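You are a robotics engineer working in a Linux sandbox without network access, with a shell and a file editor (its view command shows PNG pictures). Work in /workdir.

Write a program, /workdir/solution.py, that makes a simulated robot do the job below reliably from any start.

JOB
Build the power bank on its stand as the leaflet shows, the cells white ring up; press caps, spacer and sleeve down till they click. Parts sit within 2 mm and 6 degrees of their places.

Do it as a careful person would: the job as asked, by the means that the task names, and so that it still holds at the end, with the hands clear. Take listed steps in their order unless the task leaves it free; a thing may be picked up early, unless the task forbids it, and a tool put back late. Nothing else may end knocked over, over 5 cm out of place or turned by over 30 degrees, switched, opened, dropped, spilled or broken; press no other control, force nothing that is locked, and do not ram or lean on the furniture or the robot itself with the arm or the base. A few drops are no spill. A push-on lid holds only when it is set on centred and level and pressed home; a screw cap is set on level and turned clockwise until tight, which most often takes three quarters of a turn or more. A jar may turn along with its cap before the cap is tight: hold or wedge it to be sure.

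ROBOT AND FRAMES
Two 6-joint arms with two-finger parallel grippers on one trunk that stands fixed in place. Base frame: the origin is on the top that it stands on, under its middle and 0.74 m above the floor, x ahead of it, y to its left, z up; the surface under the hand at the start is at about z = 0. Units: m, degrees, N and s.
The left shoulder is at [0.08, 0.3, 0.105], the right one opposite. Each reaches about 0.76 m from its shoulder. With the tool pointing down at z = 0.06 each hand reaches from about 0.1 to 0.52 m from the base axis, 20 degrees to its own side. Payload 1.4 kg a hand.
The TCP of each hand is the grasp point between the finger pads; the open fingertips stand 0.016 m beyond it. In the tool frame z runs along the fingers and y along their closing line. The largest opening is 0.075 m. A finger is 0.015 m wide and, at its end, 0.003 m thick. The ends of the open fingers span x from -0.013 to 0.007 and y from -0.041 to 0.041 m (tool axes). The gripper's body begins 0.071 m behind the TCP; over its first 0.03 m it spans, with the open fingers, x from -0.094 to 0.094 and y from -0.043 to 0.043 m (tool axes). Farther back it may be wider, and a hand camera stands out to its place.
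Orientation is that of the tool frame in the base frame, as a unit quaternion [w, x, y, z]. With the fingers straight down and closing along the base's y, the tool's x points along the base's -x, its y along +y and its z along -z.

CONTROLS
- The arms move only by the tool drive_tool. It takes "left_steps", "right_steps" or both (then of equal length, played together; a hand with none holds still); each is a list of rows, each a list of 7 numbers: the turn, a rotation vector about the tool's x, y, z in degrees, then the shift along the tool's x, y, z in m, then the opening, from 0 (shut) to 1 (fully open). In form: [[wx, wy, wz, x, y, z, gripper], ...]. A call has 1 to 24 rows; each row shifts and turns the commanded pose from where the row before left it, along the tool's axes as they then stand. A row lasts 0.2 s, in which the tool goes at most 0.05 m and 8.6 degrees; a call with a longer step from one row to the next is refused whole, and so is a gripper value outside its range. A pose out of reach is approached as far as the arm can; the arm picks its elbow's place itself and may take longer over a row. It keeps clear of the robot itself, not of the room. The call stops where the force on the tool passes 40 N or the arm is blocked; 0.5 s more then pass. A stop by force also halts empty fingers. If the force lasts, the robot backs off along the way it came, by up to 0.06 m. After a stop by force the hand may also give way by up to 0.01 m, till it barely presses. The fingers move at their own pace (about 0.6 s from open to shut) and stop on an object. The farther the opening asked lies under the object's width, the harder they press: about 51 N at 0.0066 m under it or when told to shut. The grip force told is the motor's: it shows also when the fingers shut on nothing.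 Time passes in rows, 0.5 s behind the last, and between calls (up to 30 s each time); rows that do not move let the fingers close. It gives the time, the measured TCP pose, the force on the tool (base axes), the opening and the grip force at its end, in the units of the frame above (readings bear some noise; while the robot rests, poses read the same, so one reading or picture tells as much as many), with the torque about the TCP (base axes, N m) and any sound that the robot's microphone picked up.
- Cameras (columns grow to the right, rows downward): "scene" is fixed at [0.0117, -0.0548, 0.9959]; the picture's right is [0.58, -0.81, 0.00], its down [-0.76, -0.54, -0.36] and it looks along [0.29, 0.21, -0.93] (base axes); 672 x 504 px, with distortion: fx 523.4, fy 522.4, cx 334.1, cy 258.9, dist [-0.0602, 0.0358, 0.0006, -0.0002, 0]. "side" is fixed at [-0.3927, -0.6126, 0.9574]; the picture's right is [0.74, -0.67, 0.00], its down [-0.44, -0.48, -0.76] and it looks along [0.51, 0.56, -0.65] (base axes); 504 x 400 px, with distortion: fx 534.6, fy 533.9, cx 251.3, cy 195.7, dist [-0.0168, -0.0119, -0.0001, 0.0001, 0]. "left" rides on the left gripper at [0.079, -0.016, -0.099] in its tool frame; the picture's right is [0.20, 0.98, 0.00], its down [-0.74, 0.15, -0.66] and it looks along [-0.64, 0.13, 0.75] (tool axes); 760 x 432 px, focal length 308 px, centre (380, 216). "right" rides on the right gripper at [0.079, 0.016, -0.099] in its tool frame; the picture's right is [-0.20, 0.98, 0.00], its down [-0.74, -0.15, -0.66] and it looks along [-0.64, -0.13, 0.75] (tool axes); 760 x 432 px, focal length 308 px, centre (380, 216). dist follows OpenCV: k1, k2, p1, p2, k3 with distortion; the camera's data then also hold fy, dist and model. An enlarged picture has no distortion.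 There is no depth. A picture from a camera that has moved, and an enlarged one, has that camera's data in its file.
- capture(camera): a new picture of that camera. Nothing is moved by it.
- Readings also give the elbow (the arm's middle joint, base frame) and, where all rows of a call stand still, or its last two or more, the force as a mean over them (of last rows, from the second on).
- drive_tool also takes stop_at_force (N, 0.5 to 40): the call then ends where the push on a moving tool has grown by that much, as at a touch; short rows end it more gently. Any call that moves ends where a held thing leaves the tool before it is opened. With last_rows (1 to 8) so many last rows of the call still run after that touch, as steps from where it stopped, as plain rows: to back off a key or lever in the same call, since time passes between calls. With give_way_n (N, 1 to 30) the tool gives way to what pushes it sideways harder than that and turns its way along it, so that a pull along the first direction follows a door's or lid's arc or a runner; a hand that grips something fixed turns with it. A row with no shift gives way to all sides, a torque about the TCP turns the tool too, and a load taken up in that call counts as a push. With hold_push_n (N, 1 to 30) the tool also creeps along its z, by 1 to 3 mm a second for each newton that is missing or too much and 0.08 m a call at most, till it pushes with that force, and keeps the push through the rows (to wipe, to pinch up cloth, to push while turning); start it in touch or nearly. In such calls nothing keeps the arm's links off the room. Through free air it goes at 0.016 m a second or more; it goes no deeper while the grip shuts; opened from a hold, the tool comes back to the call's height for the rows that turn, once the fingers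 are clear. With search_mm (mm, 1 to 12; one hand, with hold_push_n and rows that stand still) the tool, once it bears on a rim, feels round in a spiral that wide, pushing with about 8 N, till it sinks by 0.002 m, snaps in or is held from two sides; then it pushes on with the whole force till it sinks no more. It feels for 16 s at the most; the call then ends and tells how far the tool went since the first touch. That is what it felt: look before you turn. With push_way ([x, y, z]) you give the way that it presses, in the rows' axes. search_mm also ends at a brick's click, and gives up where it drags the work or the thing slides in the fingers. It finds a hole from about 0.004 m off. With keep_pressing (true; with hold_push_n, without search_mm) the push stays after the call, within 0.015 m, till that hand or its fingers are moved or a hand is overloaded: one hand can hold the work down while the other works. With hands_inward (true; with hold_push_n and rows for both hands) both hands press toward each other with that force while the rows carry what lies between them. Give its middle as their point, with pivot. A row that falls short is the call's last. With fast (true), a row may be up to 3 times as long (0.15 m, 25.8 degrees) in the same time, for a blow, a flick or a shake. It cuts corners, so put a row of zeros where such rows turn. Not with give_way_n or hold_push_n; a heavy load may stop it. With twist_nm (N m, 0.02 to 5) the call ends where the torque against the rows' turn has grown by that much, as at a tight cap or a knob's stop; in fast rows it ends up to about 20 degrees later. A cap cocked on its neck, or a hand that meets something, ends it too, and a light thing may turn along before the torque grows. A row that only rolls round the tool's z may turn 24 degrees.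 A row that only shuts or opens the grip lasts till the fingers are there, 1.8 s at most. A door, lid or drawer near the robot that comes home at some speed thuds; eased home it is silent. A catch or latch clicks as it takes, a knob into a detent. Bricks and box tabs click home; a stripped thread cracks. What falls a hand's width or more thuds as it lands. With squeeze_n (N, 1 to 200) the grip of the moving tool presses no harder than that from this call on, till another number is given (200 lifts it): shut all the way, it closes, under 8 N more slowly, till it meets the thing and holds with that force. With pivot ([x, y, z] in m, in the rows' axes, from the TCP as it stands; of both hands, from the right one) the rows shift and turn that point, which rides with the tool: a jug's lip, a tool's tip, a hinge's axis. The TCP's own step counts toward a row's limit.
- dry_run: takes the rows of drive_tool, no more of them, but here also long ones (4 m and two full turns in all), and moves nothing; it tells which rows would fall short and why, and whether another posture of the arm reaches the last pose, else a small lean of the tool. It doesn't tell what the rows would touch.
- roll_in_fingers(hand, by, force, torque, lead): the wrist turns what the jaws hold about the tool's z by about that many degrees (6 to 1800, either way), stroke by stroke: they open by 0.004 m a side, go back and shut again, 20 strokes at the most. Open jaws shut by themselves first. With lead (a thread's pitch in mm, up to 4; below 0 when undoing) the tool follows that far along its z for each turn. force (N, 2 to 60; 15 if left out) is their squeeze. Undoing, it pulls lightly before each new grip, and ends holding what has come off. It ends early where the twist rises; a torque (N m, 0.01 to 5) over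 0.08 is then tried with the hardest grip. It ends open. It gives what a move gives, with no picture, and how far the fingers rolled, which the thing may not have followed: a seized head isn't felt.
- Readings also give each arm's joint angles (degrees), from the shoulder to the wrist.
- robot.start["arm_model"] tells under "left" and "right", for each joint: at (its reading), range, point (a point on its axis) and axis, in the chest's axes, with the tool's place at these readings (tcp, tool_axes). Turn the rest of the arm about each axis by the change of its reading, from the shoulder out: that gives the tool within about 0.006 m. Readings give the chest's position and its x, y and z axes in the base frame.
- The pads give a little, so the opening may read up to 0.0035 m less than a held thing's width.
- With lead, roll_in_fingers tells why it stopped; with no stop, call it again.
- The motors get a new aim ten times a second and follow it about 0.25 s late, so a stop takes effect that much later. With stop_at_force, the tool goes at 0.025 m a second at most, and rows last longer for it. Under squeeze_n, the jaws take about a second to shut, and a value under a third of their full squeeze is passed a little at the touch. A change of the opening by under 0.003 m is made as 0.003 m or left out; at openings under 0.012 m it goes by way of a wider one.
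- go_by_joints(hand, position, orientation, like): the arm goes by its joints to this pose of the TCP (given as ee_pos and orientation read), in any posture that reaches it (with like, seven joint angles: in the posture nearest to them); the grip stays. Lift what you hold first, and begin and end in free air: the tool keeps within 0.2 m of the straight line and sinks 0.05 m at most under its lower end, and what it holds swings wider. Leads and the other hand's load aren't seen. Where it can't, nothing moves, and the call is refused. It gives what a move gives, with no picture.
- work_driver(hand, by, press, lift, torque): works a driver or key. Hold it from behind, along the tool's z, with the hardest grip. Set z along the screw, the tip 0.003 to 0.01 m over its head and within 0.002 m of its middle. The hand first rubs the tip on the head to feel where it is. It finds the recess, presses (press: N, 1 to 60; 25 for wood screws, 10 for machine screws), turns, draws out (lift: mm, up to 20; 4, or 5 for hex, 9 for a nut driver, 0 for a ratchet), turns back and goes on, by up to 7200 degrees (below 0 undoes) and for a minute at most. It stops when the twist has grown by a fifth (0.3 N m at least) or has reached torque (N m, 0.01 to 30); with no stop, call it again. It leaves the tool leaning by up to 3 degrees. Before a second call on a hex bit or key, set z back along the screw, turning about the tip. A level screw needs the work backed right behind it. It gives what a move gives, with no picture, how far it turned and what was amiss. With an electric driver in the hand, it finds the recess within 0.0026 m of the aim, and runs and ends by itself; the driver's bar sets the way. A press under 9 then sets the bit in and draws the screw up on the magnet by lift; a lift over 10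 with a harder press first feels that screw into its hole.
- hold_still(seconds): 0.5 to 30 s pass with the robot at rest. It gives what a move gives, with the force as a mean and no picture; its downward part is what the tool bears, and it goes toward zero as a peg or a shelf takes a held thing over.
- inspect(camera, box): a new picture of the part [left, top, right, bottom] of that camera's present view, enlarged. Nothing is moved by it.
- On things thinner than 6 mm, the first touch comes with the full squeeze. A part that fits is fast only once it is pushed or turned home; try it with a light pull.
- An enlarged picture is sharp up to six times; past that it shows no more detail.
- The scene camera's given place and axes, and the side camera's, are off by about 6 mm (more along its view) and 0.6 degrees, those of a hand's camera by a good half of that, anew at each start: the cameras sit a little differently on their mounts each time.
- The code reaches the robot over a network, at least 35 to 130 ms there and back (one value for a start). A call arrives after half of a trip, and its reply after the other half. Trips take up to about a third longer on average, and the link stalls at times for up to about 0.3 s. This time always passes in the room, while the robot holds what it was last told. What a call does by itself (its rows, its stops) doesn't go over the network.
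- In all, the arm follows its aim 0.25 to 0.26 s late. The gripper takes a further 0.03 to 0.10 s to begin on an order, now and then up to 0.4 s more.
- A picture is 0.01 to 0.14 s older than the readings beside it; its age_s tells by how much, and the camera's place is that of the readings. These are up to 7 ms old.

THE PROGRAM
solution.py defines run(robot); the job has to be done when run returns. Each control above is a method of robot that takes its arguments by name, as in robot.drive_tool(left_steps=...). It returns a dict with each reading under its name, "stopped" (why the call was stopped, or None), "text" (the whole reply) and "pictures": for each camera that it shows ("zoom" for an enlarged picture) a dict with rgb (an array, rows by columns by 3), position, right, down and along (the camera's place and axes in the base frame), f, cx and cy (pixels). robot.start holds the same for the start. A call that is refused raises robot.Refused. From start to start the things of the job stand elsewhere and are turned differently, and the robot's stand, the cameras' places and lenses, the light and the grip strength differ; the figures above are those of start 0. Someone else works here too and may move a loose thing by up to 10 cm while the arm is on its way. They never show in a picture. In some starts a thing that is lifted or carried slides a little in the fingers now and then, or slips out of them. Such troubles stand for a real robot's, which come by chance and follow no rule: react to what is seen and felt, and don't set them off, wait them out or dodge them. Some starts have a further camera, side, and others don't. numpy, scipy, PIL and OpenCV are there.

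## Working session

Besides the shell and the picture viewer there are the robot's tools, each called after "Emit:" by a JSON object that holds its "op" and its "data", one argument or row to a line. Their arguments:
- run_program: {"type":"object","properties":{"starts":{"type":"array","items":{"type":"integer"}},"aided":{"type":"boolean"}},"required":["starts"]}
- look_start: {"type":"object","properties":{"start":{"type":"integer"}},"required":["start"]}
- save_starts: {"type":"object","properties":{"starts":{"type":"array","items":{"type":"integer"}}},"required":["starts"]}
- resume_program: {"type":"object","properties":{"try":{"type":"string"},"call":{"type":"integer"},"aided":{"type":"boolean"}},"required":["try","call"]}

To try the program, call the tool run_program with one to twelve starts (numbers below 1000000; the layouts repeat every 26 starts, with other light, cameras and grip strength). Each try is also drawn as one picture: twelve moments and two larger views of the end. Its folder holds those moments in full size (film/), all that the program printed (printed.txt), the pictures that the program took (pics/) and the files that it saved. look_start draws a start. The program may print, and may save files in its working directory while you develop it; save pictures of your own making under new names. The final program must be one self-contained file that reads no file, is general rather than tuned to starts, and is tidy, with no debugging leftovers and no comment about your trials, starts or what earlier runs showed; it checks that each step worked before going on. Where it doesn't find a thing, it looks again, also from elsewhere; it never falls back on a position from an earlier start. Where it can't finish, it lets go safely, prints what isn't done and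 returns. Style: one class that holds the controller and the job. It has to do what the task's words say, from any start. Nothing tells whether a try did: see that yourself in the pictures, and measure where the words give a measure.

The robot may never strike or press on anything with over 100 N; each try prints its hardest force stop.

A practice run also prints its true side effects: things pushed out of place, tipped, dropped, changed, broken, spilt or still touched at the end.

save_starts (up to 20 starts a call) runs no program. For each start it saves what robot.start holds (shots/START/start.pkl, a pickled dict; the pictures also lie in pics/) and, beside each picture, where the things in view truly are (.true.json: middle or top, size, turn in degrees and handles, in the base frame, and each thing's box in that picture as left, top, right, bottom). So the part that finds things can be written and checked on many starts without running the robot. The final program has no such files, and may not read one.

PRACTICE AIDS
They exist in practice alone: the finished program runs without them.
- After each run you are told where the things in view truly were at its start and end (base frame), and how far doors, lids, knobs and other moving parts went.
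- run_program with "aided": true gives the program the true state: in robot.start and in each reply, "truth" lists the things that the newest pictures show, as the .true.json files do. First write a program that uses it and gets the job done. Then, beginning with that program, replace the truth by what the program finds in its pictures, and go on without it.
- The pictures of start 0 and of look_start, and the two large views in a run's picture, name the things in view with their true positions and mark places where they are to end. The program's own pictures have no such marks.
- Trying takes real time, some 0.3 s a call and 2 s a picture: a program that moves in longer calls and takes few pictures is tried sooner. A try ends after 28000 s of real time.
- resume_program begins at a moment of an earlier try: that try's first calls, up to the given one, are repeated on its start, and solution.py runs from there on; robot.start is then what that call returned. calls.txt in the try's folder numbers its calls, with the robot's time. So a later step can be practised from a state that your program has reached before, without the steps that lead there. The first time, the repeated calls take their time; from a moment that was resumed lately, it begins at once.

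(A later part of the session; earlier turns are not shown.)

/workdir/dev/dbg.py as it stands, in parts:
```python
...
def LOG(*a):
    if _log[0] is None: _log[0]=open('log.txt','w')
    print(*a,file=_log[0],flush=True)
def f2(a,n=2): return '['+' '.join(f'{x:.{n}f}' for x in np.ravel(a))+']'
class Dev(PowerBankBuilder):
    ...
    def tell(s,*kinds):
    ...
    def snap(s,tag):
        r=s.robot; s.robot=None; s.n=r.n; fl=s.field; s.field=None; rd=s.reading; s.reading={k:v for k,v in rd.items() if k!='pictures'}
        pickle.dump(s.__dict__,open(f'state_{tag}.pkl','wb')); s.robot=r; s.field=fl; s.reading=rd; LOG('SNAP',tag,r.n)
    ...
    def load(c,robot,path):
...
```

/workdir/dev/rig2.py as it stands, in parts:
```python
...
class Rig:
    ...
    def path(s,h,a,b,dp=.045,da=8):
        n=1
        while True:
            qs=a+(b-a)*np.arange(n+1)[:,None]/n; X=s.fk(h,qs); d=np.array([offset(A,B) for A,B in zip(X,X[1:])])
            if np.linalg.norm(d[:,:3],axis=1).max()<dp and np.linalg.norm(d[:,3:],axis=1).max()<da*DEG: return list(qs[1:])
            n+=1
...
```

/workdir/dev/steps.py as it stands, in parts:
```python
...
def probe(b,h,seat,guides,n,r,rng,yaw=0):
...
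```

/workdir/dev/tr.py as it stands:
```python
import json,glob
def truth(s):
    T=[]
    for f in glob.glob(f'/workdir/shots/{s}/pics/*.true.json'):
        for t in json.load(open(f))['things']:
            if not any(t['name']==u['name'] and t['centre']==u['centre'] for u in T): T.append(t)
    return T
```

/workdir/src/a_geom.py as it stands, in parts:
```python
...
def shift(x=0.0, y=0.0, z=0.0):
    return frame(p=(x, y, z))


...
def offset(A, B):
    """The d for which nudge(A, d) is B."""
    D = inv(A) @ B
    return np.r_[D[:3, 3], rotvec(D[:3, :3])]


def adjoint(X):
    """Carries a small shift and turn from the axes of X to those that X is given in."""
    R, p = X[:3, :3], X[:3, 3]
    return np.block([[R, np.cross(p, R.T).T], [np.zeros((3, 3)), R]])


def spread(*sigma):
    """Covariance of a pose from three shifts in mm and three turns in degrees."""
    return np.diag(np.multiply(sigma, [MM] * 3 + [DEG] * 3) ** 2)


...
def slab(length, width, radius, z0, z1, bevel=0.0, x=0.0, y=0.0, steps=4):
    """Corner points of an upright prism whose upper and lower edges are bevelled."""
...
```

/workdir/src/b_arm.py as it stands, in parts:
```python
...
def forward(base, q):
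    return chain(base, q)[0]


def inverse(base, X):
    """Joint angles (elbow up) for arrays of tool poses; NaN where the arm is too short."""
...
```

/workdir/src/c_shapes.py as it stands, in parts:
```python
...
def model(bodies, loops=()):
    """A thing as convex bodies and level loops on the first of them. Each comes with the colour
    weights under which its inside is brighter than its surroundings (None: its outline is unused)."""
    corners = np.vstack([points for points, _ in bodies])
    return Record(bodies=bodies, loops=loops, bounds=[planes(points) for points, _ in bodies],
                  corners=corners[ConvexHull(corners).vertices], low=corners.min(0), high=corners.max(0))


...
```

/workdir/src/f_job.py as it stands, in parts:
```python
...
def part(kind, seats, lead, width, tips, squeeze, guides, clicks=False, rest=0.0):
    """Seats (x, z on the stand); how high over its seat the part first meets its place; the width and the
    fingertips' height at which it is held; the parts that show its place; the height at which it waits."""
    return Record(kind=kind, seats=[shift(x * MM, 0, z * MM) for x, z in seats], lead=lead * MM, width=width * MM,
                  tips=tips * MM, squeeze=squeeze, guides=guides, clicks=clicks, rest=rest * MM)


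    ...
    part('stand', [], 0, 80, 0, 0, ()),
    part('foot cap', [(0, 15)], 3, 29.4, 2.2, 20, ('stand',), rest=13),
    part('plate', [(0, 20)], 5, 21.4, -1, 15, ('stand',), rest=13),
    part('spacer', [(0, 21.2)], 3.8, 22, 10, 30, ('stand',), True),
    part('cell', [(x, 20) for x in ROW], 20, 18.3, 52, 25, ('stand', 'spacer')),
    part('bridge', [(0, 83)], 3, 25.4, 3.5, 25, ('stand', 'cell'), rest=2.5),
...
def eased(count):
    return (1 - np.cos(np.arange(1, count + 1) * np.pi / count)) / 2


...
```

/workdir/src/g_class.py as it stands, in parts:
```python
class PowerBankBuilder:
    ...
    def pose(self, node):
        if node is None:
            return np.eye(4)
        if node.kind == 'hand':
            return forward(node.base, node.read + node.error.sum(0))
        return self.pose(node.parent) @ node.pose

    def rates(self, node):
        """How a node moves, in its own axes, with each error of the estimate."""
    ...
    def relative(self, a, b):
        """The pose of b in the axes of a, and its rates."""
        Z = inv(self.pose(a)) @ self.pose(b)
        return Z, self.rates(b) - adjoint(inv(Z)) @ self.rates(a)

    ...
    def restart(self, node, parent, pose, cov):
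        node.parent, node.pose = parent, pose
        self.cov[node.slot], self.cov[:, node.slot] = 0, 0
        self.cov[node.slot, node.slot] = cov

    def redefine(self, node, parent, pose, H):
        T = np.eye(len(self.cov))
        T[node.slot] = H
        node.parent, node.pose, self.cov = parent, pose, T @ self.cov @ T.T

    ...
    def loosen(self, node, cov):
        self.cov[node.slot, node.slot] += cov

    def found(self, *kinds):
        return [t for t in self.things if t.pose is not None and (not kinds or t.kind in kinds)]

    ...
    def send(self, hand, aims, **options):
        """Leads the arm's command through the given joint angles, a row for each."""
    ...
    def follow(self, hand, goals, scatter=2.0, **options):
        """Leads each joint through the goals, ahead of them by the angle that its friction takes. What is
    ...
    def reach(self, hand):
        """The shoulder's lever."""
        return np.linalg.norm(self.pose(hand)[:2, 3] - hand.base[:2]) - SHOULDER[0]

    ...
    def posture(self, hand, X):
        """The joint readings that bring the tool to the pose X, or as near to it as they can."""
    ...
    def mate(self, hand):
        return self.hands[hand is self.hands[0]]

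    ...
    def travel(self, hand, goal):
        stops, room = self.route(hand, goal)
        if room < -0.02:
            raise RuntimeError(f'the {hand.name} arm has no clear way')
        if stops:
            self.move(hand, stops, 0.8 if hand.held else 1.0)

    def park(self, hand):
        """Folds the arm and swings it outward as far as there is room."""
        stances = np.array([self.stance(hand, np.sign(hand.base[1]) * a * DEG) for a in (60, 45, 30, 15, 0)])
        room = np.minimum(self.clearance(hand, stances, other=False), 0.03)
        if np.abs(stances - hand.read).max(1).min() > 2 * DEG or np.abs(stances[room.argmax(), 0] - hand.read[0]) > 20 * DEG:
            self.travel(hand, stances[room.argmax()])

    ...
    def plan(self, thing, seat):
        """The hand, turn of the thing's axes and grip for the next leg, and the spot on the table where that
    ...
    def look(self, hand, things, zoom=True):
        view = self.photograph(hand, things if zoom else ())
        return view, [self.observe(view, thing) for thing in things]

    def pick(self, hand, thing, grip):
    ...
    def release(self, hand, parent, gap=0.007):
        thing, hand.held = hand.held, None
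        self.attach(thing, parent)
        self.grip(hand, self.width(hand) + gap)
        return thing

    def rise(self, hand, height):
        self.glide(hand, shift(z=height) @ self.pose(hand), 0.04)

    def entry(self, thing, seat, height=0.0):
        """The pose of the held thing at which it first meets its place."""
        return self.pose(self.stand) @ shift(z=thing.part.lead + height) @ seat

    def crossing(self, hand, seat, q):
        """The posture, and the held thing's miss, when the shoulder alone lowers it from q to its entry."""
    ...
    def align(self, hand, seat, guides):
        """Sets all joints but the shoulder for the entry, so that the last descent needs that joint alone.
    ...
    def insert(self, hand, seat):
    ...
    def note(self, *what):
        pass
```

View /workdir/start0/pics/000_scene.png

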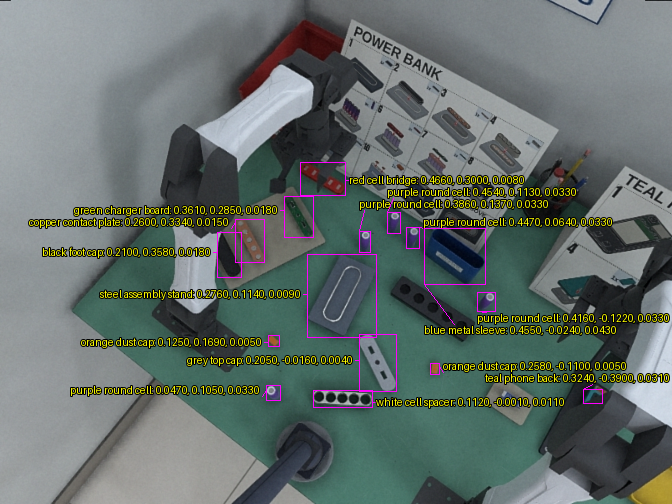

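```bash
cd /workdir; ls v | head -80; ls runs/021_start0 | head -20; tail -5 runs/021_start0/calls.txt; grep -n "PROBE\|SNAP" runs/021_start0/log.txt; python3 -c "
import sys; sys.path.insert(0,'dev')
from tr import truth
for t in truth(0): print(t)
"
```

```text
a.png
b.png
c.png
m0.png
m6.png
back.pkl
calls.txt
film
film.png
log.txt
obs.pkl
pics
printed.txt
solution.py
state_back.pkl
state_over.pkl
state_picked.pkl
state_probed.pkl
view000.jpg
view001.jpg
view002.jpg
view003.jpg
view004.jpg
view005.jpg
view006.jpg
220 319.0 s drive_tool
221 319.1 s inspect
222 321.7 s drive_tool
223 321.8 s inspect
224 323.1 s drive_tool
27:SNAP back 144
40:SNAP picked 152
45:SNAP over 154
52:PROBE spacer [-0.6 0.4 -0.0 0.3 -0.1 -0.1] -> [-0.9 -0.2 2.8 0.6 0.5 -0.1] F [-1.0 0.5 5.0]
60:PROBE spacer [-1.3 0.9 0.0 -0.0 0.5 -0.2] -> [-0.6 0.2 2.9 0.3 0.8 -0.2] F [-2.3 0.6 4.8]
68:PROBE spacer [0.5 -3.2 -0.0 0.0 -0.0 0.0] -> [0.6 -3.5 4.5 0.1 0.1 0.1] F [-1.9 0.7 5.7]
76:PROBE spacer [-0.7 -1.8 -0.0 -0.2 0.0 -0.1] -> [-0.7 -0.9 2.8 0.5 0.5 -0.1] F [-2.2 1.7 4.7]
84:PROBE spacer [-2.1 -0.1 0.0 -0.1 0.0 -0.1] -> [-1.0 -0.6 2.7 0.3 0.2 -0.2] F [-2.0 1.7 4.2]
92:PROBE spacer [-0.7 -2.7 -0.0 0.1 0.1 -0.0] -> [-0.8 -3.0 4.8 0.2 0.1 0.0] F [-2.0 0.5 5.2]
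100:PROBE spacer [-0.7 -1.5 -0.0 0.0 -0.0 -0.3] -> [-0.8 -0.8 2.8 0.6 0.4 -0.2] F [-2.3 1.7 4.1]
108:PROBE spacer [1.3 -2.3 -0.0 -0.2 -0.1 0.3] -> [1.2 -2.1 4.8 0.2 0.4 0.3] F [-2.8 1.8 5.9]
116:PROBE spacer [0.2 -2.4 -0.0 -0.1 -0.0 -0.3] -> [0.3 -2.6 4.7 0.1 0.3 -0.2] F [-2.7 1.0 6.8]
124:PROBE spacer [0.7 0.3 -0.0 -0.0 -0.1 -0.1] -> [0.2 0.3 2.8 0.3 0.3 -0.1] F [-0.9 0.7 4.3]
132:PROBE spacer [-0.2 0.4 0.0 0.1 0.1 -0.1] -> [-0.3 0.2 2.9 0.5 0.5 -0.0] F [-1.1 1.2 4.8]
140:PROBE spacer [-0.9 -2.6 -0.0 -0.4 -0.1 -0.1] -> [-1.0 -3.1 4.7 -0.1 0.3 -0.2] F [-1.9 1.4 4.8]
148:PROBE spacer [-0.4 -2.5 -0.0 -0.2 0.0 -0.2] -> [-0.0 -3.8 7.3 -0.2 0.1 -0.0] F [-0.2 2.1 6.4]
156:PROBE spacer [3.0 -0.8 -0.0 0.0 -0.1 0.2] -> [3.3 -1.8 7.4 -0.1 0.0 0.3] F [0.3 1.4 6.9]
158:SNAP probed 224
{'name': 'steel assembly stand', 'centre': [0.276, 0.114, 0.009], 'size': [0.15, 0.08, 0.018], 'yaw': -171.0, 'tilt': 0, 'foot_top_z': [0.0, 0.018], 'box': [222, 205, 282, 252]}
{'name': 'copper contact plate', 'centre': [0.26, 0.334, 0.015], 'size': [0.105, 0.021, 0.003], 'yaw': -116.0, 'tilt': 0, 'foot_top_z': [0.013, 0.016], 'box': [188, 176, 203, 200]}
{'name': 'purple round cell', 'centre': [0.047, 0.105, 0.033], 'size': [0.018, 0.018, 0.065], 'yaw': 92.0, 'tilt': 0, 'foot_top_z': [0.0, 0.065], 'box': [178, 255, 185, 264]}
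{'name': 'purple round cell', 'centre': [0.416, -0.122, 0.033], 'size': [0.018, 0.018, 0.065], 'yaw': -12.0, 'tilt': 0, 'foot_top_z': [0.0, 0.065]}
{'name': 'purple round cell', 'centre': [0.447, 0.064, 0.033], 'size': [0.018, 0.018, 0.065], 'yaw': 91.0, 'tilt': 0, 'foot_top_z': [0.0, 0.065], 'box': [308, 190, 318, 212]}
{'name': 'purple round cell', 'centre': [0.386, 0.137, 0.033], 'size': [0.018, 0.018, 0.065], 'yaw': 151.0, 'tilt': 0, 'foot_top_z': [0.0, 0.065], 'box': [274, 186, 282, 208]}
{'name': 'purple round cell', 'centre': [0.454, 0.113, 0.033], 'size': [0.018, 0.018, 0.065], 'yaw': 128.0, 'tilt': 0, 'foot_top_z': [0.0, 0.065], 'box': [297, 180, 306, 202]}
{'name': 'red cell bridge', 'centre': [0.466, 0.3, 0.008], 'size': [0.11, 0.026, 0.015], 'yaw': -89.0, 'tilt': 0, 'foot_top_z': [0.0, 0.015], 'box': [244, 155, 273, 176]}
{'name': 'green charger board', 'centre': [0.361, 0.285, 0.018], 'size': [0.102, 0.019, 0.01], 'yaw': -116.0, 'tilt': 0, 'foot_top_z': [0.013, 0.023], 'box': [227, 170, 242, 192]}
{'name': 'black foot cap', 'centre': [0.21, 0.358, 0.018], 'size': [0.113, 0.029, 0.01], 'yaw': -116.0, 'tilt': 0, 'foot_top_z': [0.013, 0.023], 'box': [167, 176, 183, 204]}
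{'name': 'white cell spacer', 'centre': [0.112, -0.001, 0.011], 'size': [0.106, 0.022, 0.022], 'yaw': -58.0, 'tilt': 0, 'foot_top_z': [0.0, 0.022], 'box': [210, 274, 255, 296]}
{'name': 'blue metal sleeve', 'centre': [0.455, -0.024, 0.043], 'size': [0.113, 0.029, 0.086], 'yaw': -94.0, 'tilt': 0, 'foot_top_z': [0.0, 0.086], 'box': [322, 188, 361, 239]}
{'name': 'grey top cap', 'centre': [0.205, -0.016, 0.004], 'size': [0.113, 0.029, 0.007], 'yaw': -119.0, 'tilt': 0, 'foot_top_z': [0.0, 0.007], 'box': [256, 253, 278, 290]}
{'name': 'orange dust cap', 'centre': [0.258, -0.11, 0.005], 'size': [0.02, 0.012, 0.009], 'yaw': 24.0, 'tilt': 0, 'foot_top_z': [0.0, 0.009], 'box': [308, 278, 315, 286]}
{'name': 'orange dust cap', 'centre': [0.125, 0.169, 0.005], 'size': [0.02, 0.012, 0.009], 'yaw': -95.0, 'tilt': 0, 'foot_top_z': [0.0, 0.009], 'box': [188, 241, 196, 248]}
{'name': 'teal phone back', 'centre': [0.324, -0.39, 0.031], 'size': [0.058, 0.124, 0.008], 'yaw': -90.0, 'tilt': 0, 'foot_top_z': [0.027, 0.035], 'box': [405, 311, 461, 363]}
```

```bash
cd /workdir; cat > solution.py <<'E'
import sys; sys.path.insert(0,'/workdir/dev')
from steps import *
def run(robot):
    b=Dev.load(robot,'/workdir/runs/021_start0/state_over.pkl'); h=b.hands[0]
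    t=h.held; seat=t.part.seats[0]; t.part.lead=6.3*MM
    b.align(h,seat,[b.stand])
    q,_=b.crossing(h,seat,h.read); q[1]+=.006/b.reach(h)
    b.follow(h,h.read+np.outer(eased(8),q-h.read),None); b.look(h,[t,b.stand]); b.note('in',offset(seat,b.relative(b.stand,t)[0])); b.snap('in')
    X=forward(h.base,h.aim); out=[]
    for d in list(range(0,41,5))+[30,20,10,0]:
        b.send(h,[inverse(h.base,shift(z=-d*MM)@X)]*3); r=b.reading
        out.append((h.aim.copy(),h.read.copy(),r['left_contact_force'],r['left_torque']))
        b.look(h,[t,b.stand]); LOG('PRESS',d,f2((h.aim-h.read)/DEG,1),r['left_contact_force'],r['left_torque'],f2(offset(seat,b.relative(b.stand,t)[0])/U,1)); b.tell('spacer','plate','foot cap')
    pickle.dump(out,open('press.pkl','wb')); b.snap('pressed')
    b.release(h,b.stand); t.built=True; b.rise(h,.04); b.loosen(t,spread(1,1,2,1,1,1)); b.look(h,[t,b.stand]); b.note('left',offset(seat,b.relative(b.stand,t)[0])); b.tell('spacer','plate','foot cap'); b.snap('left')
E
```

```text
(no output)
```

Emit:
{"op": "resume_program", "data": {
  "try": "021_start0",
  "call": 154,
  "aided": true
}}

```text
start 0: the program ran to its end; ended at 267 s after 47 calls; force stops 0; side effects: none; picture: runs/022_start0/film.png
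truly, at the start (base frame, m): steel assembly stand middle [0.276, 0.114, 0.009], turned -171.0 degrees; copper contact plate middle [0.26, 0.334, 0.015], turned -116.0 degrees; purple round cell middle [0.047, 0.105, 0.033], turned 92.0 degrees; purple round cell middle [0.416, -0.122, 0.033], turned -12.0 degrees; purple round cell middle [0.447, 0.064, 0.033], turned 91.0 degrees; purple round cell middle [0.386, 0.137, 0.033], turned 151.0 degrees; purple round cell middle [0.454, 0.113, 0.033], turned 128.0 degrees; red cell bridge middle [0.466, 0.3, 0.008], turned -89.0 degrees; green charger board middle [0.361, 0.285, 0.018], turned -116.0 degrees; black foot cap middle [0.21, 0.358, 0.018], turned -116.0 degrees; white cell spacer middle [0.112, -0.001, 0.011], turned -58.0 degrees; blue metal sleeve middle [0.455, -0.024, 0.043], turned -94.0 degrees; grey top cap middle [0.205, -0.016, 0.004], turned -119.0 degrees; orange dust cap middle [0.258, -0.11, 0.005], turned 24.0 degrees; orange dust cap middle [0.125, 0.169, 0.005], turned -95.0 degrees; teal phone back middle [0.324, -0.39, 0.031], turned -90.0 degrees
truly, at the end (base frame, m): steel assembly stand middle [0.276, 0.114, 0.009], turned -171.0 degrees; copper contact plate middle [0.276, 0.114, 0.021], turned -170.0 degrees; purple round cell middle [0.047, 0.105, 0.033], turned 92.0 degrees; purple round cell middle [0.416, -0.122, 0.033], turned -12.0 degrees; purple round cell middle [0.447, 0.064, 0.033], turned 91.0 degrees; purple round cell middle [0.386, 0.137, 0.033], turned 151.0 degrees; purple round cell middle [0.454, 0.113, 0.033], turned 128.0 degrees; red cell bridge middle [0.466, 0.3, 0.008], turned -89.0 degrees; green charger board middle [0.361, 0.285, 0.018], turned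 -116.0 degrees; black foot cap middle [0.276, 0.114, 0.019], turned -171.0 degrees; white cell spacer middle [0.276, 0.114, 0.032], turned 9.0 degrees; blue metal sleeve middle [0.455, -0.024, 0.043], turned -94.0 degrees; grey top cap middle [0.205, -0.016, 0.004], turned -119.0 degrees; orange dust cap middle [0.258, -0.11, 0.005], turned 24.0 degrees; orange dust cap middle [0.125, 0.169, 0.005], turned -95.0 degrees; black cell holder middle [0.354, -0.045, 0.008], turned -90.0 degrees
```

```bash
cd /workdir; cut -c1-220 runs/022_start0/log.txt
```

```text
155    mv l 14 t220 d [-0.2 -0.5 3.4 -4.2 -0.0 0.1] miss [0.01 0.01 -0.06 0.27 0.33 0.17] F [-0.6 0.6 0.3]
156 observe spacer left f417 OK m0.84 s0.78 [0.0 0.0 -0.0 0.0 -0.0 -0.0]
156 observe stand left f417 OK m0.83 s0.45 [-0.5 0.9 -1.0 0.1 0.1 0.0]
156 align spacer [0.33 1.08 -0.00 0.40 -0.05 -0.19] 1.27
157    mv l 13 t223 d [0.0 0.0 0.0 0.0 -0.2 -0.5] miss [0.00 0.00 0.00 -0.10 -0.38 0.17] F [-0.4 0.2 -0.2]
158 observe spacer left f417 OK m0.89 s0.78 [-0.0 0.0 0.0 0.0 -0.0 -0.0]
158 observe stand left f417 OK m0.76 s0.50 [0.3 -0.6 -0.1 -0.1 -0.0 -0.0]
158 align spacer [-0.99 -0.33 -0.00 0.04 0.35 0.09] 1.07
159    mv l 13 t226 d [0.0 0.0 0.0 0.0 0.3 -0.2] miss [-0.20 -0.10 0.00 0.00 0.18 -0.28] F [-0.6 0.4 0.9]
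160 observe spacer left f417 OK m0.86 s0.78 [0.0 0.0 -0.0 0.0 -0.0 -0.0]
160 observe stand left f417 OK m0.73 s0.51 [-0.4 -0.6 0.2 -0.0 0.0 -0.3]
160 align spacer [-0.11 0.18 -0.00 0.40 -0.08 0.54] 0.60
161    mv l 13 t230 d [0.0 0.0 0.0 0.0 0.0 0.1] miss [0.00 0.00 0.00 0.00 -0.10 -0.24] F [0.6 0.3 0.0]
162 observe spacer left f417 OK m0.86 s0.78 [-0.0 0.0 -0.0 0.0 -0.0 -0.0]
162 observe stand left f417 OK m0.74 s0.51 [-0.2 -0.4 0.1 -0.0 0.0 -0.1]
162 align spacer [-0.15 0.09 -0.00 0.38 -0.04 0.65] 0.60
163    mv l 13 t233 d [0.0 0.0 0.0 0.0 0.0 0.2] miss [0.00 0.00 0.00 0.00 0.00 -0.15] F [-0.4 -0.5 -1.3]
164 observe spacer left f417 OK m0.88 s0.78 [-0.0 -0.0 -0.0 0.0 0.0 -0.0]
164 observe stand left f417 OK m0.73 s0.51 [-0.0 -0.0 -0.0 -0.0 0.0 -0.1]
164 align spacer [-0.14 0.18 -0.00 0.40 -0.04 0.56] 0.62
165    mv l 13 t236 d [0.0 0.0 0.0 0.0 0.0 0.2] miss [-0.10 0.00 0.00 0.00 0.00 -0.25] F [-0.5 -0.3 0.1]
166 observe spacer left f417 OK m0.86 s0.78 [0.0 -0.0 0.0 0.0 -0.0 -0.0]
166 observe stand left f417 OK m0.74 s0.52 [-0.4 -0.3 -0.0 -0.0 -0.0 -0.1]
166 align spacer [-0.25 0.02 -0.00 0.41 -0.05 0.61] 0.54
167    mv l 13 t240 d [0.0 0.0 0.0 0.0 0.0 0.3] miss [0.00 0.00 0.00 0.00 0.00 -0.08] F [0.8 0.0 -0.4]
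168 observe spacer left f417 OK m0.88 s0.79 [0.0 -0.0 -0.0 0.0 0.0 -0.0]
168 observe stand left f417 OK m0.73 s0.51 [-0.0 0.1 -0.0 -0.0 0.0 -0.1]
168 align spacer [-0.25 0.13 -0.00 0.42 -0.05 0.45] 0.53
169    mv l 13 t243 d [0.0 0.0 0.0 0.0 0.0 0.1] miss [0.00 0.00 0.00 0.00 0.00 -0.03] F [0.9 0.2 0.5]
170 observe spacer left f417 OK m0.89 s0.79 [0.0 -0.0 -0.0 0.0 0.0 -0.0]
170 observe stand left f417 OK m0.74 s0.51 [0.1 0.1 -0.0 -0.0 0.0 0.0]
170 align spacer [-0.28 0.19 -0.00 0.43 -0.04 0.34] 0.52
171    mv l 8 t245 d [0.0 3.2 0.0 0.0 0.0 0.0] miss [-0.10 -0.50 0.00 0.00 0.00 -0.10] F [-0.6 -0.1 1.9]
172 observe spacer left f417 OK m0.89 s0.75 [0.0 0.0 -0.0 0.1 -0.0 -0.0]
172 observe stand left f417 OK m0.68 s0.51 [-0.5 0.2 -0.6 0.2 -0.0 -0.0]
172 in [-1.11 0.42 3.23 0.89 0.44 0.36]
SNAP in 172
174 observe spacer left f417 OK m0.88 s0.78 [-0.0 0.0 0.0 0.0 -0.0 -0.0]
174 observe stand left f417 OK m0.73 s0.50 [0.0 -0.3 0.3 -0.0 0.0 0.0]
PRESS 0 [0.1 1.5 0.1 0.0 0.0 0.1] [-0.4, 0.9, 2.0] [-0.01, -0.07, 0.0] [-0.8 0.2 3.4 0.9 0.4 0.4]
   TRUE plate [1.0 -0.2 22.0] [0.02, 0.023] yaw 1.0 tilt 0
   TRUE foot cap [0.0 0.0 20.0] [0.015, 0.025] yaw 0.0 tilt 0
   TRUE spacer [0.0 0.0 35.0] [0.023, 0.046] yaw 0.0 tilt 1
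176 observe spacer left f417 OK m0.88 s0.78 [0.0 0.0 -0.0 0.0 -0.0 -0.0]
176 observe stand left f417 OK m0.73 s0.51 [-0.1 0.1 -0.2 -0.0 -0.0 0.0]
PRESS 5 [0.1 1.9 0.7 -0.9 0.0 0.1] [-1.0, 1.5, 4.9] [-0.06, -0.09, 0.0] [-0.4 -0.1 2.9 0.8 0.3 0.3]
   TRUE plate [0.0 0.0 22.0] [0.02, 0.023] yaw 1.0 tilt 0
   TRUE foot cap [0.0 0.0 20.0] [0.015, 0.025] yaw 0.0 tilt 0
   TRUE spacer [0.0 0.0 34.0] [0.023, 0.046] yaw 0.0 tilt 1
178 observe spacer left f417 OK m0.89 s0.78 [0.1 0.1 -0.1 0.1 -0.0 -0.0]
178 observe stand left f417 OK m0.74 s0.49 [0.4 -0.4 0.0 -0.1 -0.0 0.1]
PRESS 10 [0.1 2.3 1.5 -1.7 0.1 0.1] [0.5, 1.5, 7.9] [-0.05, -0.2, 0.0] [-0.0 -1.0 2.8 0.6 0.2 0.3]
   TRUE plate [0.0 0.0 22.0] [0.02, 0.023] yaw 1.0 tilt 0
   TRUE foot cap [0.2 1.0 20.0] [0.015, 0.025] yaw 0.0 tilt 0
   TRUE spacer [-0.8 1.1 34.0] [0.023, 0.046] yaw 0.0 tilt 1
180 observe spacer left f417 OK m0.84 s0.65 [-0.1 0.0 0.1 0.0 0.0 0.0]
180 observe stand left f417 OK m0.74 s0.49 [0.1 0.0 -0.3 -0.1 -0.0 0.1]
PRESS 15 [0.1 2.7 2.0 -2.6 0.1 0.1] [0.8, 1.0, 12.6] [0.03, -0.13, 0.03] [-0.2 -0.9 2.1 0.6 0.2 0.3]
   TRUE plate [0.0 0.0 21.0] [0.02, 0.023] yaw 1.0 tilt 0
   TRUE foot cap [0.0 0.0 20.0] [0.015, 0.025] yaw 0.0 tilt 0
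   TRUE spacer [0.2 1.0 34.0] [0.022, 0.045] yaw 0.0 tilt 1
   TEXT heard: snap, snap
182 observe spacer left f417 OK m0.85 s0.65 [-0.1 0.0 0.1 0.0 -0.0 0.0]
182 observe stand left f417 OK m0.72 s0.50 [-0.2 -0.0 -0.7 -0.0 -0.0 0.0]
PRESS 20 [0.1 3.0 2.2 -3.3 0.0 -0.0] [1.7, 1.6, 15.2] [-0.11, -0.13, 0.04] [-0.3 -0.2 0.3 0.7 0.2 0.2]
   TRUE plate [0.0 0.0 21.0] [0.019, 0.022] yaw 1.0 tilt 0
   TRUE foot cap [0.0 0.0 19.0] [0.014, 0.024] yaw 0.0 tilt 0
   TRUE spacer [0.0 0.0 32.0] [0.021, 0.043] yaw 0.0 tilt 0
184 observe spacer left f417 OK m0.86 s0.65 [-0.1 0.0 0.1 0.0 -0.0 -0.0]
184 observe stand left f417 OK m0.71 s0.50 [-0.0 -0.0 -0.2 -0.0 -0.0 -0.0]
PRESS 25 [0.1 3.4 2.9 -4.4 0.0 -0.0] [1.4, 2.6, 18.5] [-0.07, -0.12, 0.08] [-0.3 -0.2 0.4 0.7 0.2 0.2]
   TRUE plate [0.0 0.0 21.0] [0.019, 0.022] yaw 1.0 tilt 0
   TRUE foot cap [0.0 0.0 19.0] [0.014, 0.024] yaw 0.0 tilt 0
   TRUE spacer [0.0 0.0 32.0] [0.021, 0.043] yaw 0.0 tilt 0
186 observe spacer left f417 OK m0.85 s0.65 [-0.1 0.0 0.1 0.0 -0.0 -0.0]
186 observe stand left f417 OK m0.74 s0.49 [0.3 -0.5 -0.2 -0.0 -0.0 0.1]
PRESS 30 [0.1 3.9 3.5 -5.4 0.0 0.1] [0.8, 2.0, 22.8] [-0.01, -0.17, 0.06] [-0.2 -0.3 0.4 0.7 0.1 0.3]
   TRUE plate [0.0 0.0 21.0] [0.019, 0.022] yaw 1.0 tilt 0
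   TRUE foot cap [0.0 0.0 19.0] [0.014, 0.024] yaw 0.0 tilt 0
   TRUE spacer [0.0 0.0 32.0] [0.021, 0.043] yaw 0.0 tilt 0
188 observe spacer left f417 OK m0.86 s0.64 [-0.2 0.0 0.1 0.0 -0.0 -0.0]
188 observe stand left f417 OK m0.73 s0.50 [-0.2 -0.3 -0.5 -0.0 -0.0 -0.1]
PRESS 35 [0.1 4.7 3.7 -6.1 0.1 -0.0] [0.9, 2.4, 24.9] [0.12, -0.1, 0.02] [-0.3 -0.3 0.3 0.4 -0.1 0.2]
   TRUE plate [0.0 0.0 21.0] [0.019, 0.022] yaw 1.0 tilt 0
   TRUE foot cap [0.0 0.0 19.0] [0.014, 0.024] yaw 0.0 tilt 0
   TRUE spacer [0.0 0.0 32.0] [0.021, 0.043] yaw 0.0 tilt 0
190 observe spacer left f417 OK m0.86 s0.64 [-0.1 0.0 0.1 0.0 -0.1 -0.1]
190 observe stand left f417 OK m0.74 s0.44 [-1.2 1.8 -1.9 0.3 0.2 -0.0]
PRESS 40 [0.0 5.3 3.7 -7.0 0.2 -0.0] [0.8, 2.5, 28.4] [0.12, -0.05, 0.01] [-1.0 -0.1 0.0 0.2 -0.0 0.2]
   TRUE plate [0.0 0.0 21.0] [0.019, 0.022] yaw 1.0 tilt 0
   TRUE foot cap [0.0 0.0 19.0] [0.014, 0.024] yaw 0.0 tilt 0
   TRUE spacer [0.0 0.0 32.0] [0.021, 0.043] yaw 0.0 tilt 0
192 observe spacer left f417 OK m0.86 s0.65 [-0.2 0.0 0.1 0.0 -0.1 -0.0]
192 observe stand left f417 OK m0.73 s0.48 [0.6 -1.3 0.8 -0.1 -0.2 -0.1]
PRESS 30 [0.0 4.4 2.9 -4.8 0.2 -0.0] [1.0, 2.9, 21.1] [0.08, -0.05, 0.0] [-0.3 -0.4 0.6 0.1 -0.1 0.3]
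   TRUE plate [0.0 0.0 21.0] [0.019, 0.022] yaw 1.0 tilt 0
   TRUE foot cap [0.0 0.0 19.0] [0.014, 0.024] yaw 0.0 tilt 0
   TRUE spacer [0.0 0.0 32.0] [0.021, 0.043] yaw 0.0 tilt 0
194 observe spacer left f417 OK m0.85 s0.65 [-0.2 0.0 0.1 0.1 -0.1 0.0]
194 observe stand left f417 OK m0.72 s0.50 [-0.1 -0.3 0.4 0.0 -0.0 -0.0]
PRESS 20 [0.0 3.5 1.7 -2.7 0.2 -0.0] [1.4, 2.8, 13.6] [0.13, 0.0, -0.11] [-0.2 -0.3 0.8 0.2 -0.1 0.3]
   TRUE plate [0.0 0.0 21.0] [0.019, 0.022] yaw 1.0 tilt 0
   TRUE foot cap [0.0 0.0 19.0] [0.014, 0.024] yaw 1.0 tilt 0
   TRUE spacer [0.0 0.0 32.0] [0.021, 0.043] yaw 1.0 tilt 0
196 observe spacer left f417 OK m0.84 s0.65 [-0.2 0.1 0.1 0.0 -0.1 0.1]
196 observe stand left f417 OK m0.71 s0.50 [-0.5 0.2 0.2 0.1 0.0 -0.0]
PRESS 10 [0.0 2.7 0.4 -0.6 0.2 -0.0] [-0.3, 2.3, 7.2] [0.03, -0.03, -0.09] [-0.2 -0.2 0.7 0.2 -0.1 0.3]
   TRUE plate [0.0 0.0 21.0] [0.019, 0.022] yaw 1.0 tilt 0
   TRUE foot cap [0.0 0.0 19.0] [0.014, 0.024] yaw 0.0 tilt 0
   TRUE spacer [0.0 0.0 32.0] [0.021, 0.043] yaw 1.0 tilt 0
198 observe spacer left f417 OK m0.86 s0.65 [-0.2 0.1 0.1 0.0 -0.1 0.0]
198 observe stand left f417 OK m0.79 s0.45 [-0.6 0.4 0.9 0.1 0.1 -0.0]
PRESS 0 [0.0 1.8 -0.8 1.1 0.2 -0.0] [-0.3, 2.6, 1.2] [-0.04, -0.13, -0.09] [-0.2 -0.2 1.0 0.4 0.0 0.3]
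   TRUE plate [0.0 0.0 21.0] [0.019, 0.022] yaw 1.0 tilt 0
   TRUE foot cap [0.0 0.0 19.0] [0.014, 0.024] yaw 0.0 tilt 0
   TRUE spacer [0.0 0.0 32.0] [0.021, 0.043] yaw 1.0 tilt 0
SNAP pressed 198
200    mv l 8 t267 d [0.0 -2.0 -6.9 8.9 0.0 -0.0] miss [0.10 0.13 -0.14 0.11 -0.10 0.10] F [0.0 -0.2 -0.8]
201 observe spacer left f487 OK m0.94 s0.72 [-0.3 -0.0 1.1 0.1 0.2 0.0]
201 observe stand left f487 OK m0.74 s0.62 [0.1 -0.1 0.9 -0.1 -0.0 0.0]
201 left [-0.50 -0.24 1.20 0.51 0.25 0.32]
   TRUE plate [0.0 0.0 21.0] [0.019, 0.022] yaw 1.0 tilt 0
   TRUE foot cap [0.0 0.0 19.0] [0.014, 0.024] yaw 0.0 tilt 0
   TRUE spacer [0.0 0.0 32.0] [0.021, 0.043] yaw 0.0 tilt 0
SNAP left 201
```

```bash
cd /workdir
python3 - <<'E'
import re
s=open('src/f_job.py').read()
s=s.replace("[(0, 15)], 3, 29.4, 2.2, 20, ('stand',), rest=13)","[(0, 14)], 4, 29.4, 2.2, 20, ('stand',), True, 13)")
s=s.replace("[(0, 20)], 5, 21.4","[(0, 19)], 5, 21.4").replace("[(0, 21.2)], 3.8","[(0, 21)], 6")
s=s.replace("[(x, 20) for x in ROW], 20","[(x, 22) for x in ROW], 21")
open('src/f_job.py','w').write(s)
E
cat > solution.py <<'E'
import sys; sys.path.insert(0,'/workdir/dev')
from steps import *
def run(robot):
    b=Dev.load(robot,'/workdir/runs/022_start0/state_left.pkl'); h=b.hands[0]
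    for k in ('foot cap','plate'):
        t=b.found(k)[0]; b.restart(t,b.stand,t.part.seats[0],spread(.5,.5,.2,.1,.1,.5))
    b.found('foot cap')[0].shape=model([(slab(113,29,12,0,4),None)])
    t=min(b.found('cell'),key=lambda t:b.plan(t,t.part.seats[2]).cost); seat=t.part.seats[2]
    p=b.plan(t,seat); h=p.hand; b.park(b.mate(h))
    b.redefine(t,None,t.pose@p.turn,adjoint(inv(p.turn))@b.rates(t))
    b.pick(h,t,p.grip); b.snap('picked')
    G=[b.stand]+b.found('spacer')
    b.travel(h,b.posture(h,b.entry(t,seat,.022)@inv(t.pose))); b.loosen(t,spread(1.5, 0.1, 1.5, 0.5, 3, 0.01)); b.look(h,[t]+G,False); b.snap('over')
    probe(b,h,seat,G,16,.002,np.random.default_rng(0)); b.snap('probed')
E
sed -i 's/LOG(.PROBE.,t.kind/b.tell(t.kind); LOG("PROBE",t.kind/' dev/steps.py
```

```text
(no output)
```

Emit:
{"op": "resume_program", "data": {
  "try": "022_start0",
  "call": 201,
  "aided": true
}}

```text
start 0: the program ran to its end; ended at 407 s after 89 calls; force stops 0; side effects: bank cell0 is still touched; picture: runs/023_start0/film.png
truly, at the start (base frame, m): steel assembly stand middle [0.276, 0.114, 0.009], turned -171.0 degrees; copper contact plate middle [0.26, 0.334, 0.015], turned -116.0 degrees; purple round cell middle [0.047, 0.105, 0.033], turned 92.0 degrees; purple round cell middle [0.416, -0.122, 0.033], turned -12.0 degrees; purple round cell middle [0.447, 0.064, 0.033], turned 91.0 degrees; purple round cell middle [0.386, 0.137, 0.033], turned 151.0 degrees; purple round cell middle [0.454, 0.113, 0.033], turned 128.0 degrees; red cell bridge middle [0.466, 0.3, 0.008], turned -89.0 degrees; green charger board middle [0.361, 0.285, 0.018], turned -116.0 degrees; black foot cap middle [0.21, 0.358, 0.018], turned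 -116.0 degrees; white cell spacer middle [0.112, -0.001, 0.011], turned -58.0 degrees; blue metal sleeve middle [0.455, -0.024, 0.043], turned -94.0 degrees; grey top cap middle [0.205, -0.016, 0.004], turned -119.0 degrees; orange dust cap middle [0.258, -0.11, 0.005], turned 24.0 degrees; orange dust cap middle [0.125, 0.169, 0.005], turned -95.0 degrees; teal phone back middle [0.324, -0.39, 0.031], turned -90.0 degrees
truly, at the end (base frame, m): steel assembly stand middle [0.276, 0.114, 0.009], turned -171.0 degrees; copper contact plate middle [0.276, 0.114, 0.021], turned -170.0 degrees; purple round cell middle [0.271, 0.114, 0.088], turned 100.0 degrees; purple round cell middle [0.416, -0.122, 0.033], turned -12.0 degrees; purple round cell middle [0.447, 0.064, 0.033], turned 91.0 degrees; purple round cell middle [0.386, 0.137, 0.033], turned 151.0 degrees; purple round cell middle [0.454, 0.113, 0.033], turned 128.0 degrees; red cell bridge middle [0.466, 0.3, 0.008], turned -89.0 degrees; green charger board middle [0.361, 0.285, 0.018], turned -116.0 degrees; black foot cap middle [0.276, 0.114, 0.019], turned -171.0 degrees; white cell spacer middle [0.276, 0.114, 0.032], turned 9.0 degrees; blue metal sleeve middle [0.455, -0.024, 0.043], turned -94.0 degrees; grey top cap middle [0.205, -0.016, 0.004], turned -119.0 degrees; orange dust cap middle [0.258, -0.11, 0.005], turned 24.0 degrees; orange dust cap middle [0.125, 0.169, 0.005], turned -95.0 degrees; black cell holder middle [0.354, -0.045, 0.008], turned -90.0 degrees
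```

```bash
cd /workdir; cut -c1-170 runs/023_start0/log.txt | head -42; grep "PROBE\|TRUE" runs/023_start0/log.txt
```

```text
201 PLAN cell [455 107 -0] left lean 0 cost 0.2 
201 PLAN cell [45 105 1] left lean 0 cost 0.0 
201 PLAN cell [448 58 -0] left lean 10 cost 0.5 
201 PLAN cell [387 132 -0] left lean 0 cost 0.0 
201 PLAN cell [413 -129 -0] right lean 20 cost 1.7 
201 PLAN cell [45 105 1] left lean 0 cost 0.0 
201 route left 0.0 [-34 11 12 -81 -17 31 -81 -17 31]
202    mv l 10 t270 d [-46.3 -27.9 19.5 6.9 -0.1 -37.7] miss [0.01 -0.46 -0.19 0.16 -0.33 0.26] F [0.5 -0.5 0.4]
203 observe cell left f307 OK m1.00 s1.00 [2.9 -0.6 -0.8 0.0 0.0 0.1]
204    mv l 4 t272 d [0.8 1.1 4.7 -5.2 0.4 0.4] miss [-0.08 0.52 -0.13 0.04 0.37 0.21] F [-0.7 0.2 1.1]
205 observe cell left f1065 OK m0.80 s1.00 [0.8 -0.2 0.9 0.2 -0.6 0.1]
206    mv l 8 t274 d [-0.1 0.5 5.0 -5.8 -0.1 -0.4] miss [0.05 0.33 -0.09 0.04 -0.24 0.18] F [-0.3 -0.6 1.3]
206 lowered [0.44 -0.12 0.30 -0.22 0.26 0.13]
207 width cell 17.20
208    mv l 6 t278 d [0.0 -1.0 -5.1 6.0 0.0 0.0] miss [0.00 -0.54 0.26 -0.22 -0.00 0.20] F [0.4 0.5 -2.4]
SNAP picked 208
208 route left 0.0 [-80 -16 36 -33 2 -12 -34 10 3]
209    mv l 20 t282 d [46.0 26.1 -33.4 7.6 -0.3 37.5] miss [-0.20 -0.29 0.40 -0.07 -0.37 -0.39] F [-0.3 0.5 1.3]
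210 observe cell left f307 OK m1.00 s0.67 [0.5 0.1 -3.5 -0.7 1.6 0.0]
210 observe stand left f307 OK m0.97 s0.66 [-1.5 -0.8 0.3 -0.0 0.1 -0.1]
210 observe spacer left f307 OK m1.00 s0.70 [0.5 0.1 -0.4 0.1 -0.1 -0.1]
SNAP over 210
211    mv l 15 t286 d [-1.3 -2.2 4.5 -4.7 1.7 -1.0] miss [0.02 0.01 0.16 -0.02 0.31 0.36] F [-0.5 0.0 -0.1]
212 observe cell left f508 OK m0.98 s0.65 [0.2 0.1 -0.4 -0.1 0.3 0.0]
212 observe stand left f508 OK m0.86 s0.59 [1.8 1.8 -0.2 0.1 0.0 0.2]
212 observe spacer left f508 OK m0.95 s0.66 [0.1 0.0 -0.1 -0.0 -0.0 -0.1]
213    mv l 10 t289 d [0.0 3.0 0.0 0.0 0.0 0.0] miss [-0.20 -0.50 0.00 0.10 -0.10 -0.10] F [-1.7 0.7 1.0]
214 observe cell left f508 OK m0.96 s0.51 [-0.2 -0.1 -0.0 -0.2 0.2 0.0]
214 observe stand left f508 OK m0.77 s0.64 [-1.0 -0.7 0.1 -0.1 0.1 -0.1]
214 observe spacer left f508 OK m0.87 s0.62 [-0.1 -0.1 -0.2 0.1 -0.1 -0.1]
   TRUE cell [5.3 1.2 76.0] [0.043, 0.108] yaw -89.0 tilt 1
PROBE cell [-1.7 -0.7 0.0 -0.1 0.1 -0.5] -> [-2.9 0.3 16.3 0.7 1.0 -0.5] F [-1.7 0.7 1.0]
215    mv l 4 t290 d [0.0 -0.1 -2.8 2.9 0.0 0.0] miss [0.20 -0.09 0.36 -0.07 -0.10 0.10] F [-0.4 0.0 -1.6]
216    mv l 14 t294 d [0.1 -2.5 2.3 -2.9 0.3 -0.3] miss [0.10 -0.24 0.45 -0.11 -0.03 -0.12] F [-0.9 0.4 0.4]
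217 observe cell left f508 OK m0.97 s0.65 [-0.0 0.1 0.1 0.0 -0.0 0.0]
217 observe stand left f508 OK m0.86 s0.58 [1.5 1.0 0.0 -0.0 -0.0 0.2]
217 observe spacer left f508 OK m0.95 s0.68 [0.0 0.0 0.0 -0.0 0.0 -0.0]
218    mv l 10 t296 d [0.0 3.1 0.0 0.0 0.0 0.0] miss [-0.10 -0.38 -0.10 0.10 -0.20 0.00] F [-1.5 1.3 1.7]
219 observe cell left f508 OK m0.87 s0.51 [-0.2 0.1 -0.0 0.0 0.2 0.0]
219 observe stand left f508 OK m0.77 s0.64 [-0.5 -1.1 0.1 -0.1 0.1 -0.0]
219 observe spacer left f508 OK m0.87 s0.63 [-0.0 -0.1 -0.1 0.1 -0.1 -0.0]
   TRUE cell [4.9 -0.8 76.0] [0.043, 0.108] yaw -89.0 tilt 1
   TRUE cell [5.3 1.2 76.0] [0.043, 0.108] yaw -89.0 tilt 1
PROBE cell [-1.7 -0.7 0.0 -0.1 0.1 -0.5] -> [-2.9 0.3 16.3 0.7 1.0 -0.5] F [-1.7 0.7 1.0]
   TRUE cell [4.9 -0.8 76.0] [0.043, 0.108] yaw -89.0 tilt 1
PROBE cell [-1.6 0.5 0.0 -0.1 0.1 -0.0] -> [-2.8 1.6 16.1 0.7 1.0 -0.0] F [-1.5 1.3 1.7]
   TRUE cell [4.3 1.3 76.0] [0.043, 0.108] yaw -89.0 tilt 1
PROBE cell [-0.5 -2.3 0.0 -0.2 0.1 -0.2] -> [-1.7 -0.7 16.2 0.7 1.0 -0.1] F [-0.7 2.2 0.3]
   TRUE cell [6.2 1.0 76.0] [0.043, 0.108] yaw -89.0 tilt 1
PROBE cell [-2.3 -0.5 -0.0 0.2 0.3 -0.1] -> [-4.1 0.6 16.2 1.0 1.2 -0.1] F [-2.0 2.2 1.8]
   TRUE cell [7.4 1.9 76.0] [0.043, 0.108] yaw -89.0 tilt 1
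PROBE cell [-3.9 -1.5 0.0 -0.2 -0.0 -0.1] -> [-5.3 -0.3 16.0 0.6 0.9 -0.1] F [-2.4 0.9 0.8]
   TRUE cell [4.1 0.4 76.0] [0.043, 0.108] yaw -89.0 tilt 1
PROBE cell [-0.0 0.0 -0.0 0.1 0.1 -0.1] -> [-1.6 1.3 16.1 0.9 1.0 -0.2] F [-1.3 0.9 2.4]
   TRUE cell [4.3 1.3 76.0] [0.043, 0.108] yaw -89.0 tilt 1
PROBE cell [-0.6 -1.4 0.0 -0.2 0.1 -0.1] -> [-2.2 0.1 16.2 0.7 1.0 -0.0] F [-2.6 1.0 0.2]
   TRUE cell [4.3 1.3 76.0] [0.043, 0.108] yaw -89.0 tilt 1
PROBE cell [-0.8 -1.0 -0.0 0.2 0.2 -0.1] -> [-2.1 0.2 15.9 0.9 1.0 -0.0] F [-1.2 1.2 1.5]
   TRUE cell [3.3 1.5 76.0] [0.043, 0.108] yaw -89.0 tilt 1
PROBE cell [0.1 -1.4 0.0 0.1 0.1 0.0] -> [-1.0 -0.4 16.2 0.9 0.9 0.1] F [-1.1 0.3 2.5]
   TRUE cell [4.0 -0.6 76.0] [0.043, 0.108] yaw -89.0 tilt 1
PROBE cell [-0.6 0.3 0.0 -0.2 -0.2 -0.1] -> [-1.7 1.4 16.1 0.6 0.7 -0.1] F [-0.9 1.4 1.9]
   TRUE cell [4.0 -0.6 76.0] [0.043, 0.108] yaw -89.0 tilt 1
PROBE cell [0.1 0.7 0.0 -0.0 -0.0 0.0] -> [-1.2 1.7 15.8 0.8 0.9 0.0] F [-1.8 0.0 1.2]
   TRUE cell [4.3 1.3 76.0] [0.043, 0.108] yaw -89.0 tilt 1
PROBE cell [-1.1 -1.4 0.0 -0.0 0.1 0.1] -> [-2.3 -0.3 16.0 0.8 1.0 0.2] F [-1.4 0.3 -0.8]
   TRUE cell [5.1 0.2 76.0] [0.043, 0.108] yaw -89.0 tilt 1
PROBE cell [-1.7 -0.5 -0.0 -0.0 0.1 -0.0] -> [-2.8 0.6 15.8 0.9 0.9 0.0] F [-1.0 0.1 0.8]
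   TRUE cell [2.0 -0.3 75.0] [0.042, 0.108] yaw -89.0 tilt 1
PROBE cell [2.0 0.0 0.0 -0.2 -0.3 0.1] -> [0.7 1.1 15.4 0.7 0.7 0.1] F [-0.2 0.4 0.0]
   TRUE cell [7.4 1.9 76.0] [0.043, 0.108] yaw -89.0 tilt 1
PROBE cell [-4.1 -1.4 0.0 0.0 -0.0 0.0] -> [-5.2 -0.4 16.0 0.8 0.8 0.0] F [-0.6 1.4 1.7]
   TRUE cell [4.1 0.4 76.0] [0.043, 0.108] yaw -89.0 tilt 1
PROBE cell [-0.2 -0.0 0.0 -0.1 -0.1 0.1] -> [-1.2 1.0 15.8 0.7 0.7 0.1] F [-0.7 0.2 2.1]
```

```bash
cd /workdir; export OMP_NUM_THREADS=1; python3 dev/show.py 023_start0 203,205,210,212,214 "cols=2"
```

```text
(no output)
```

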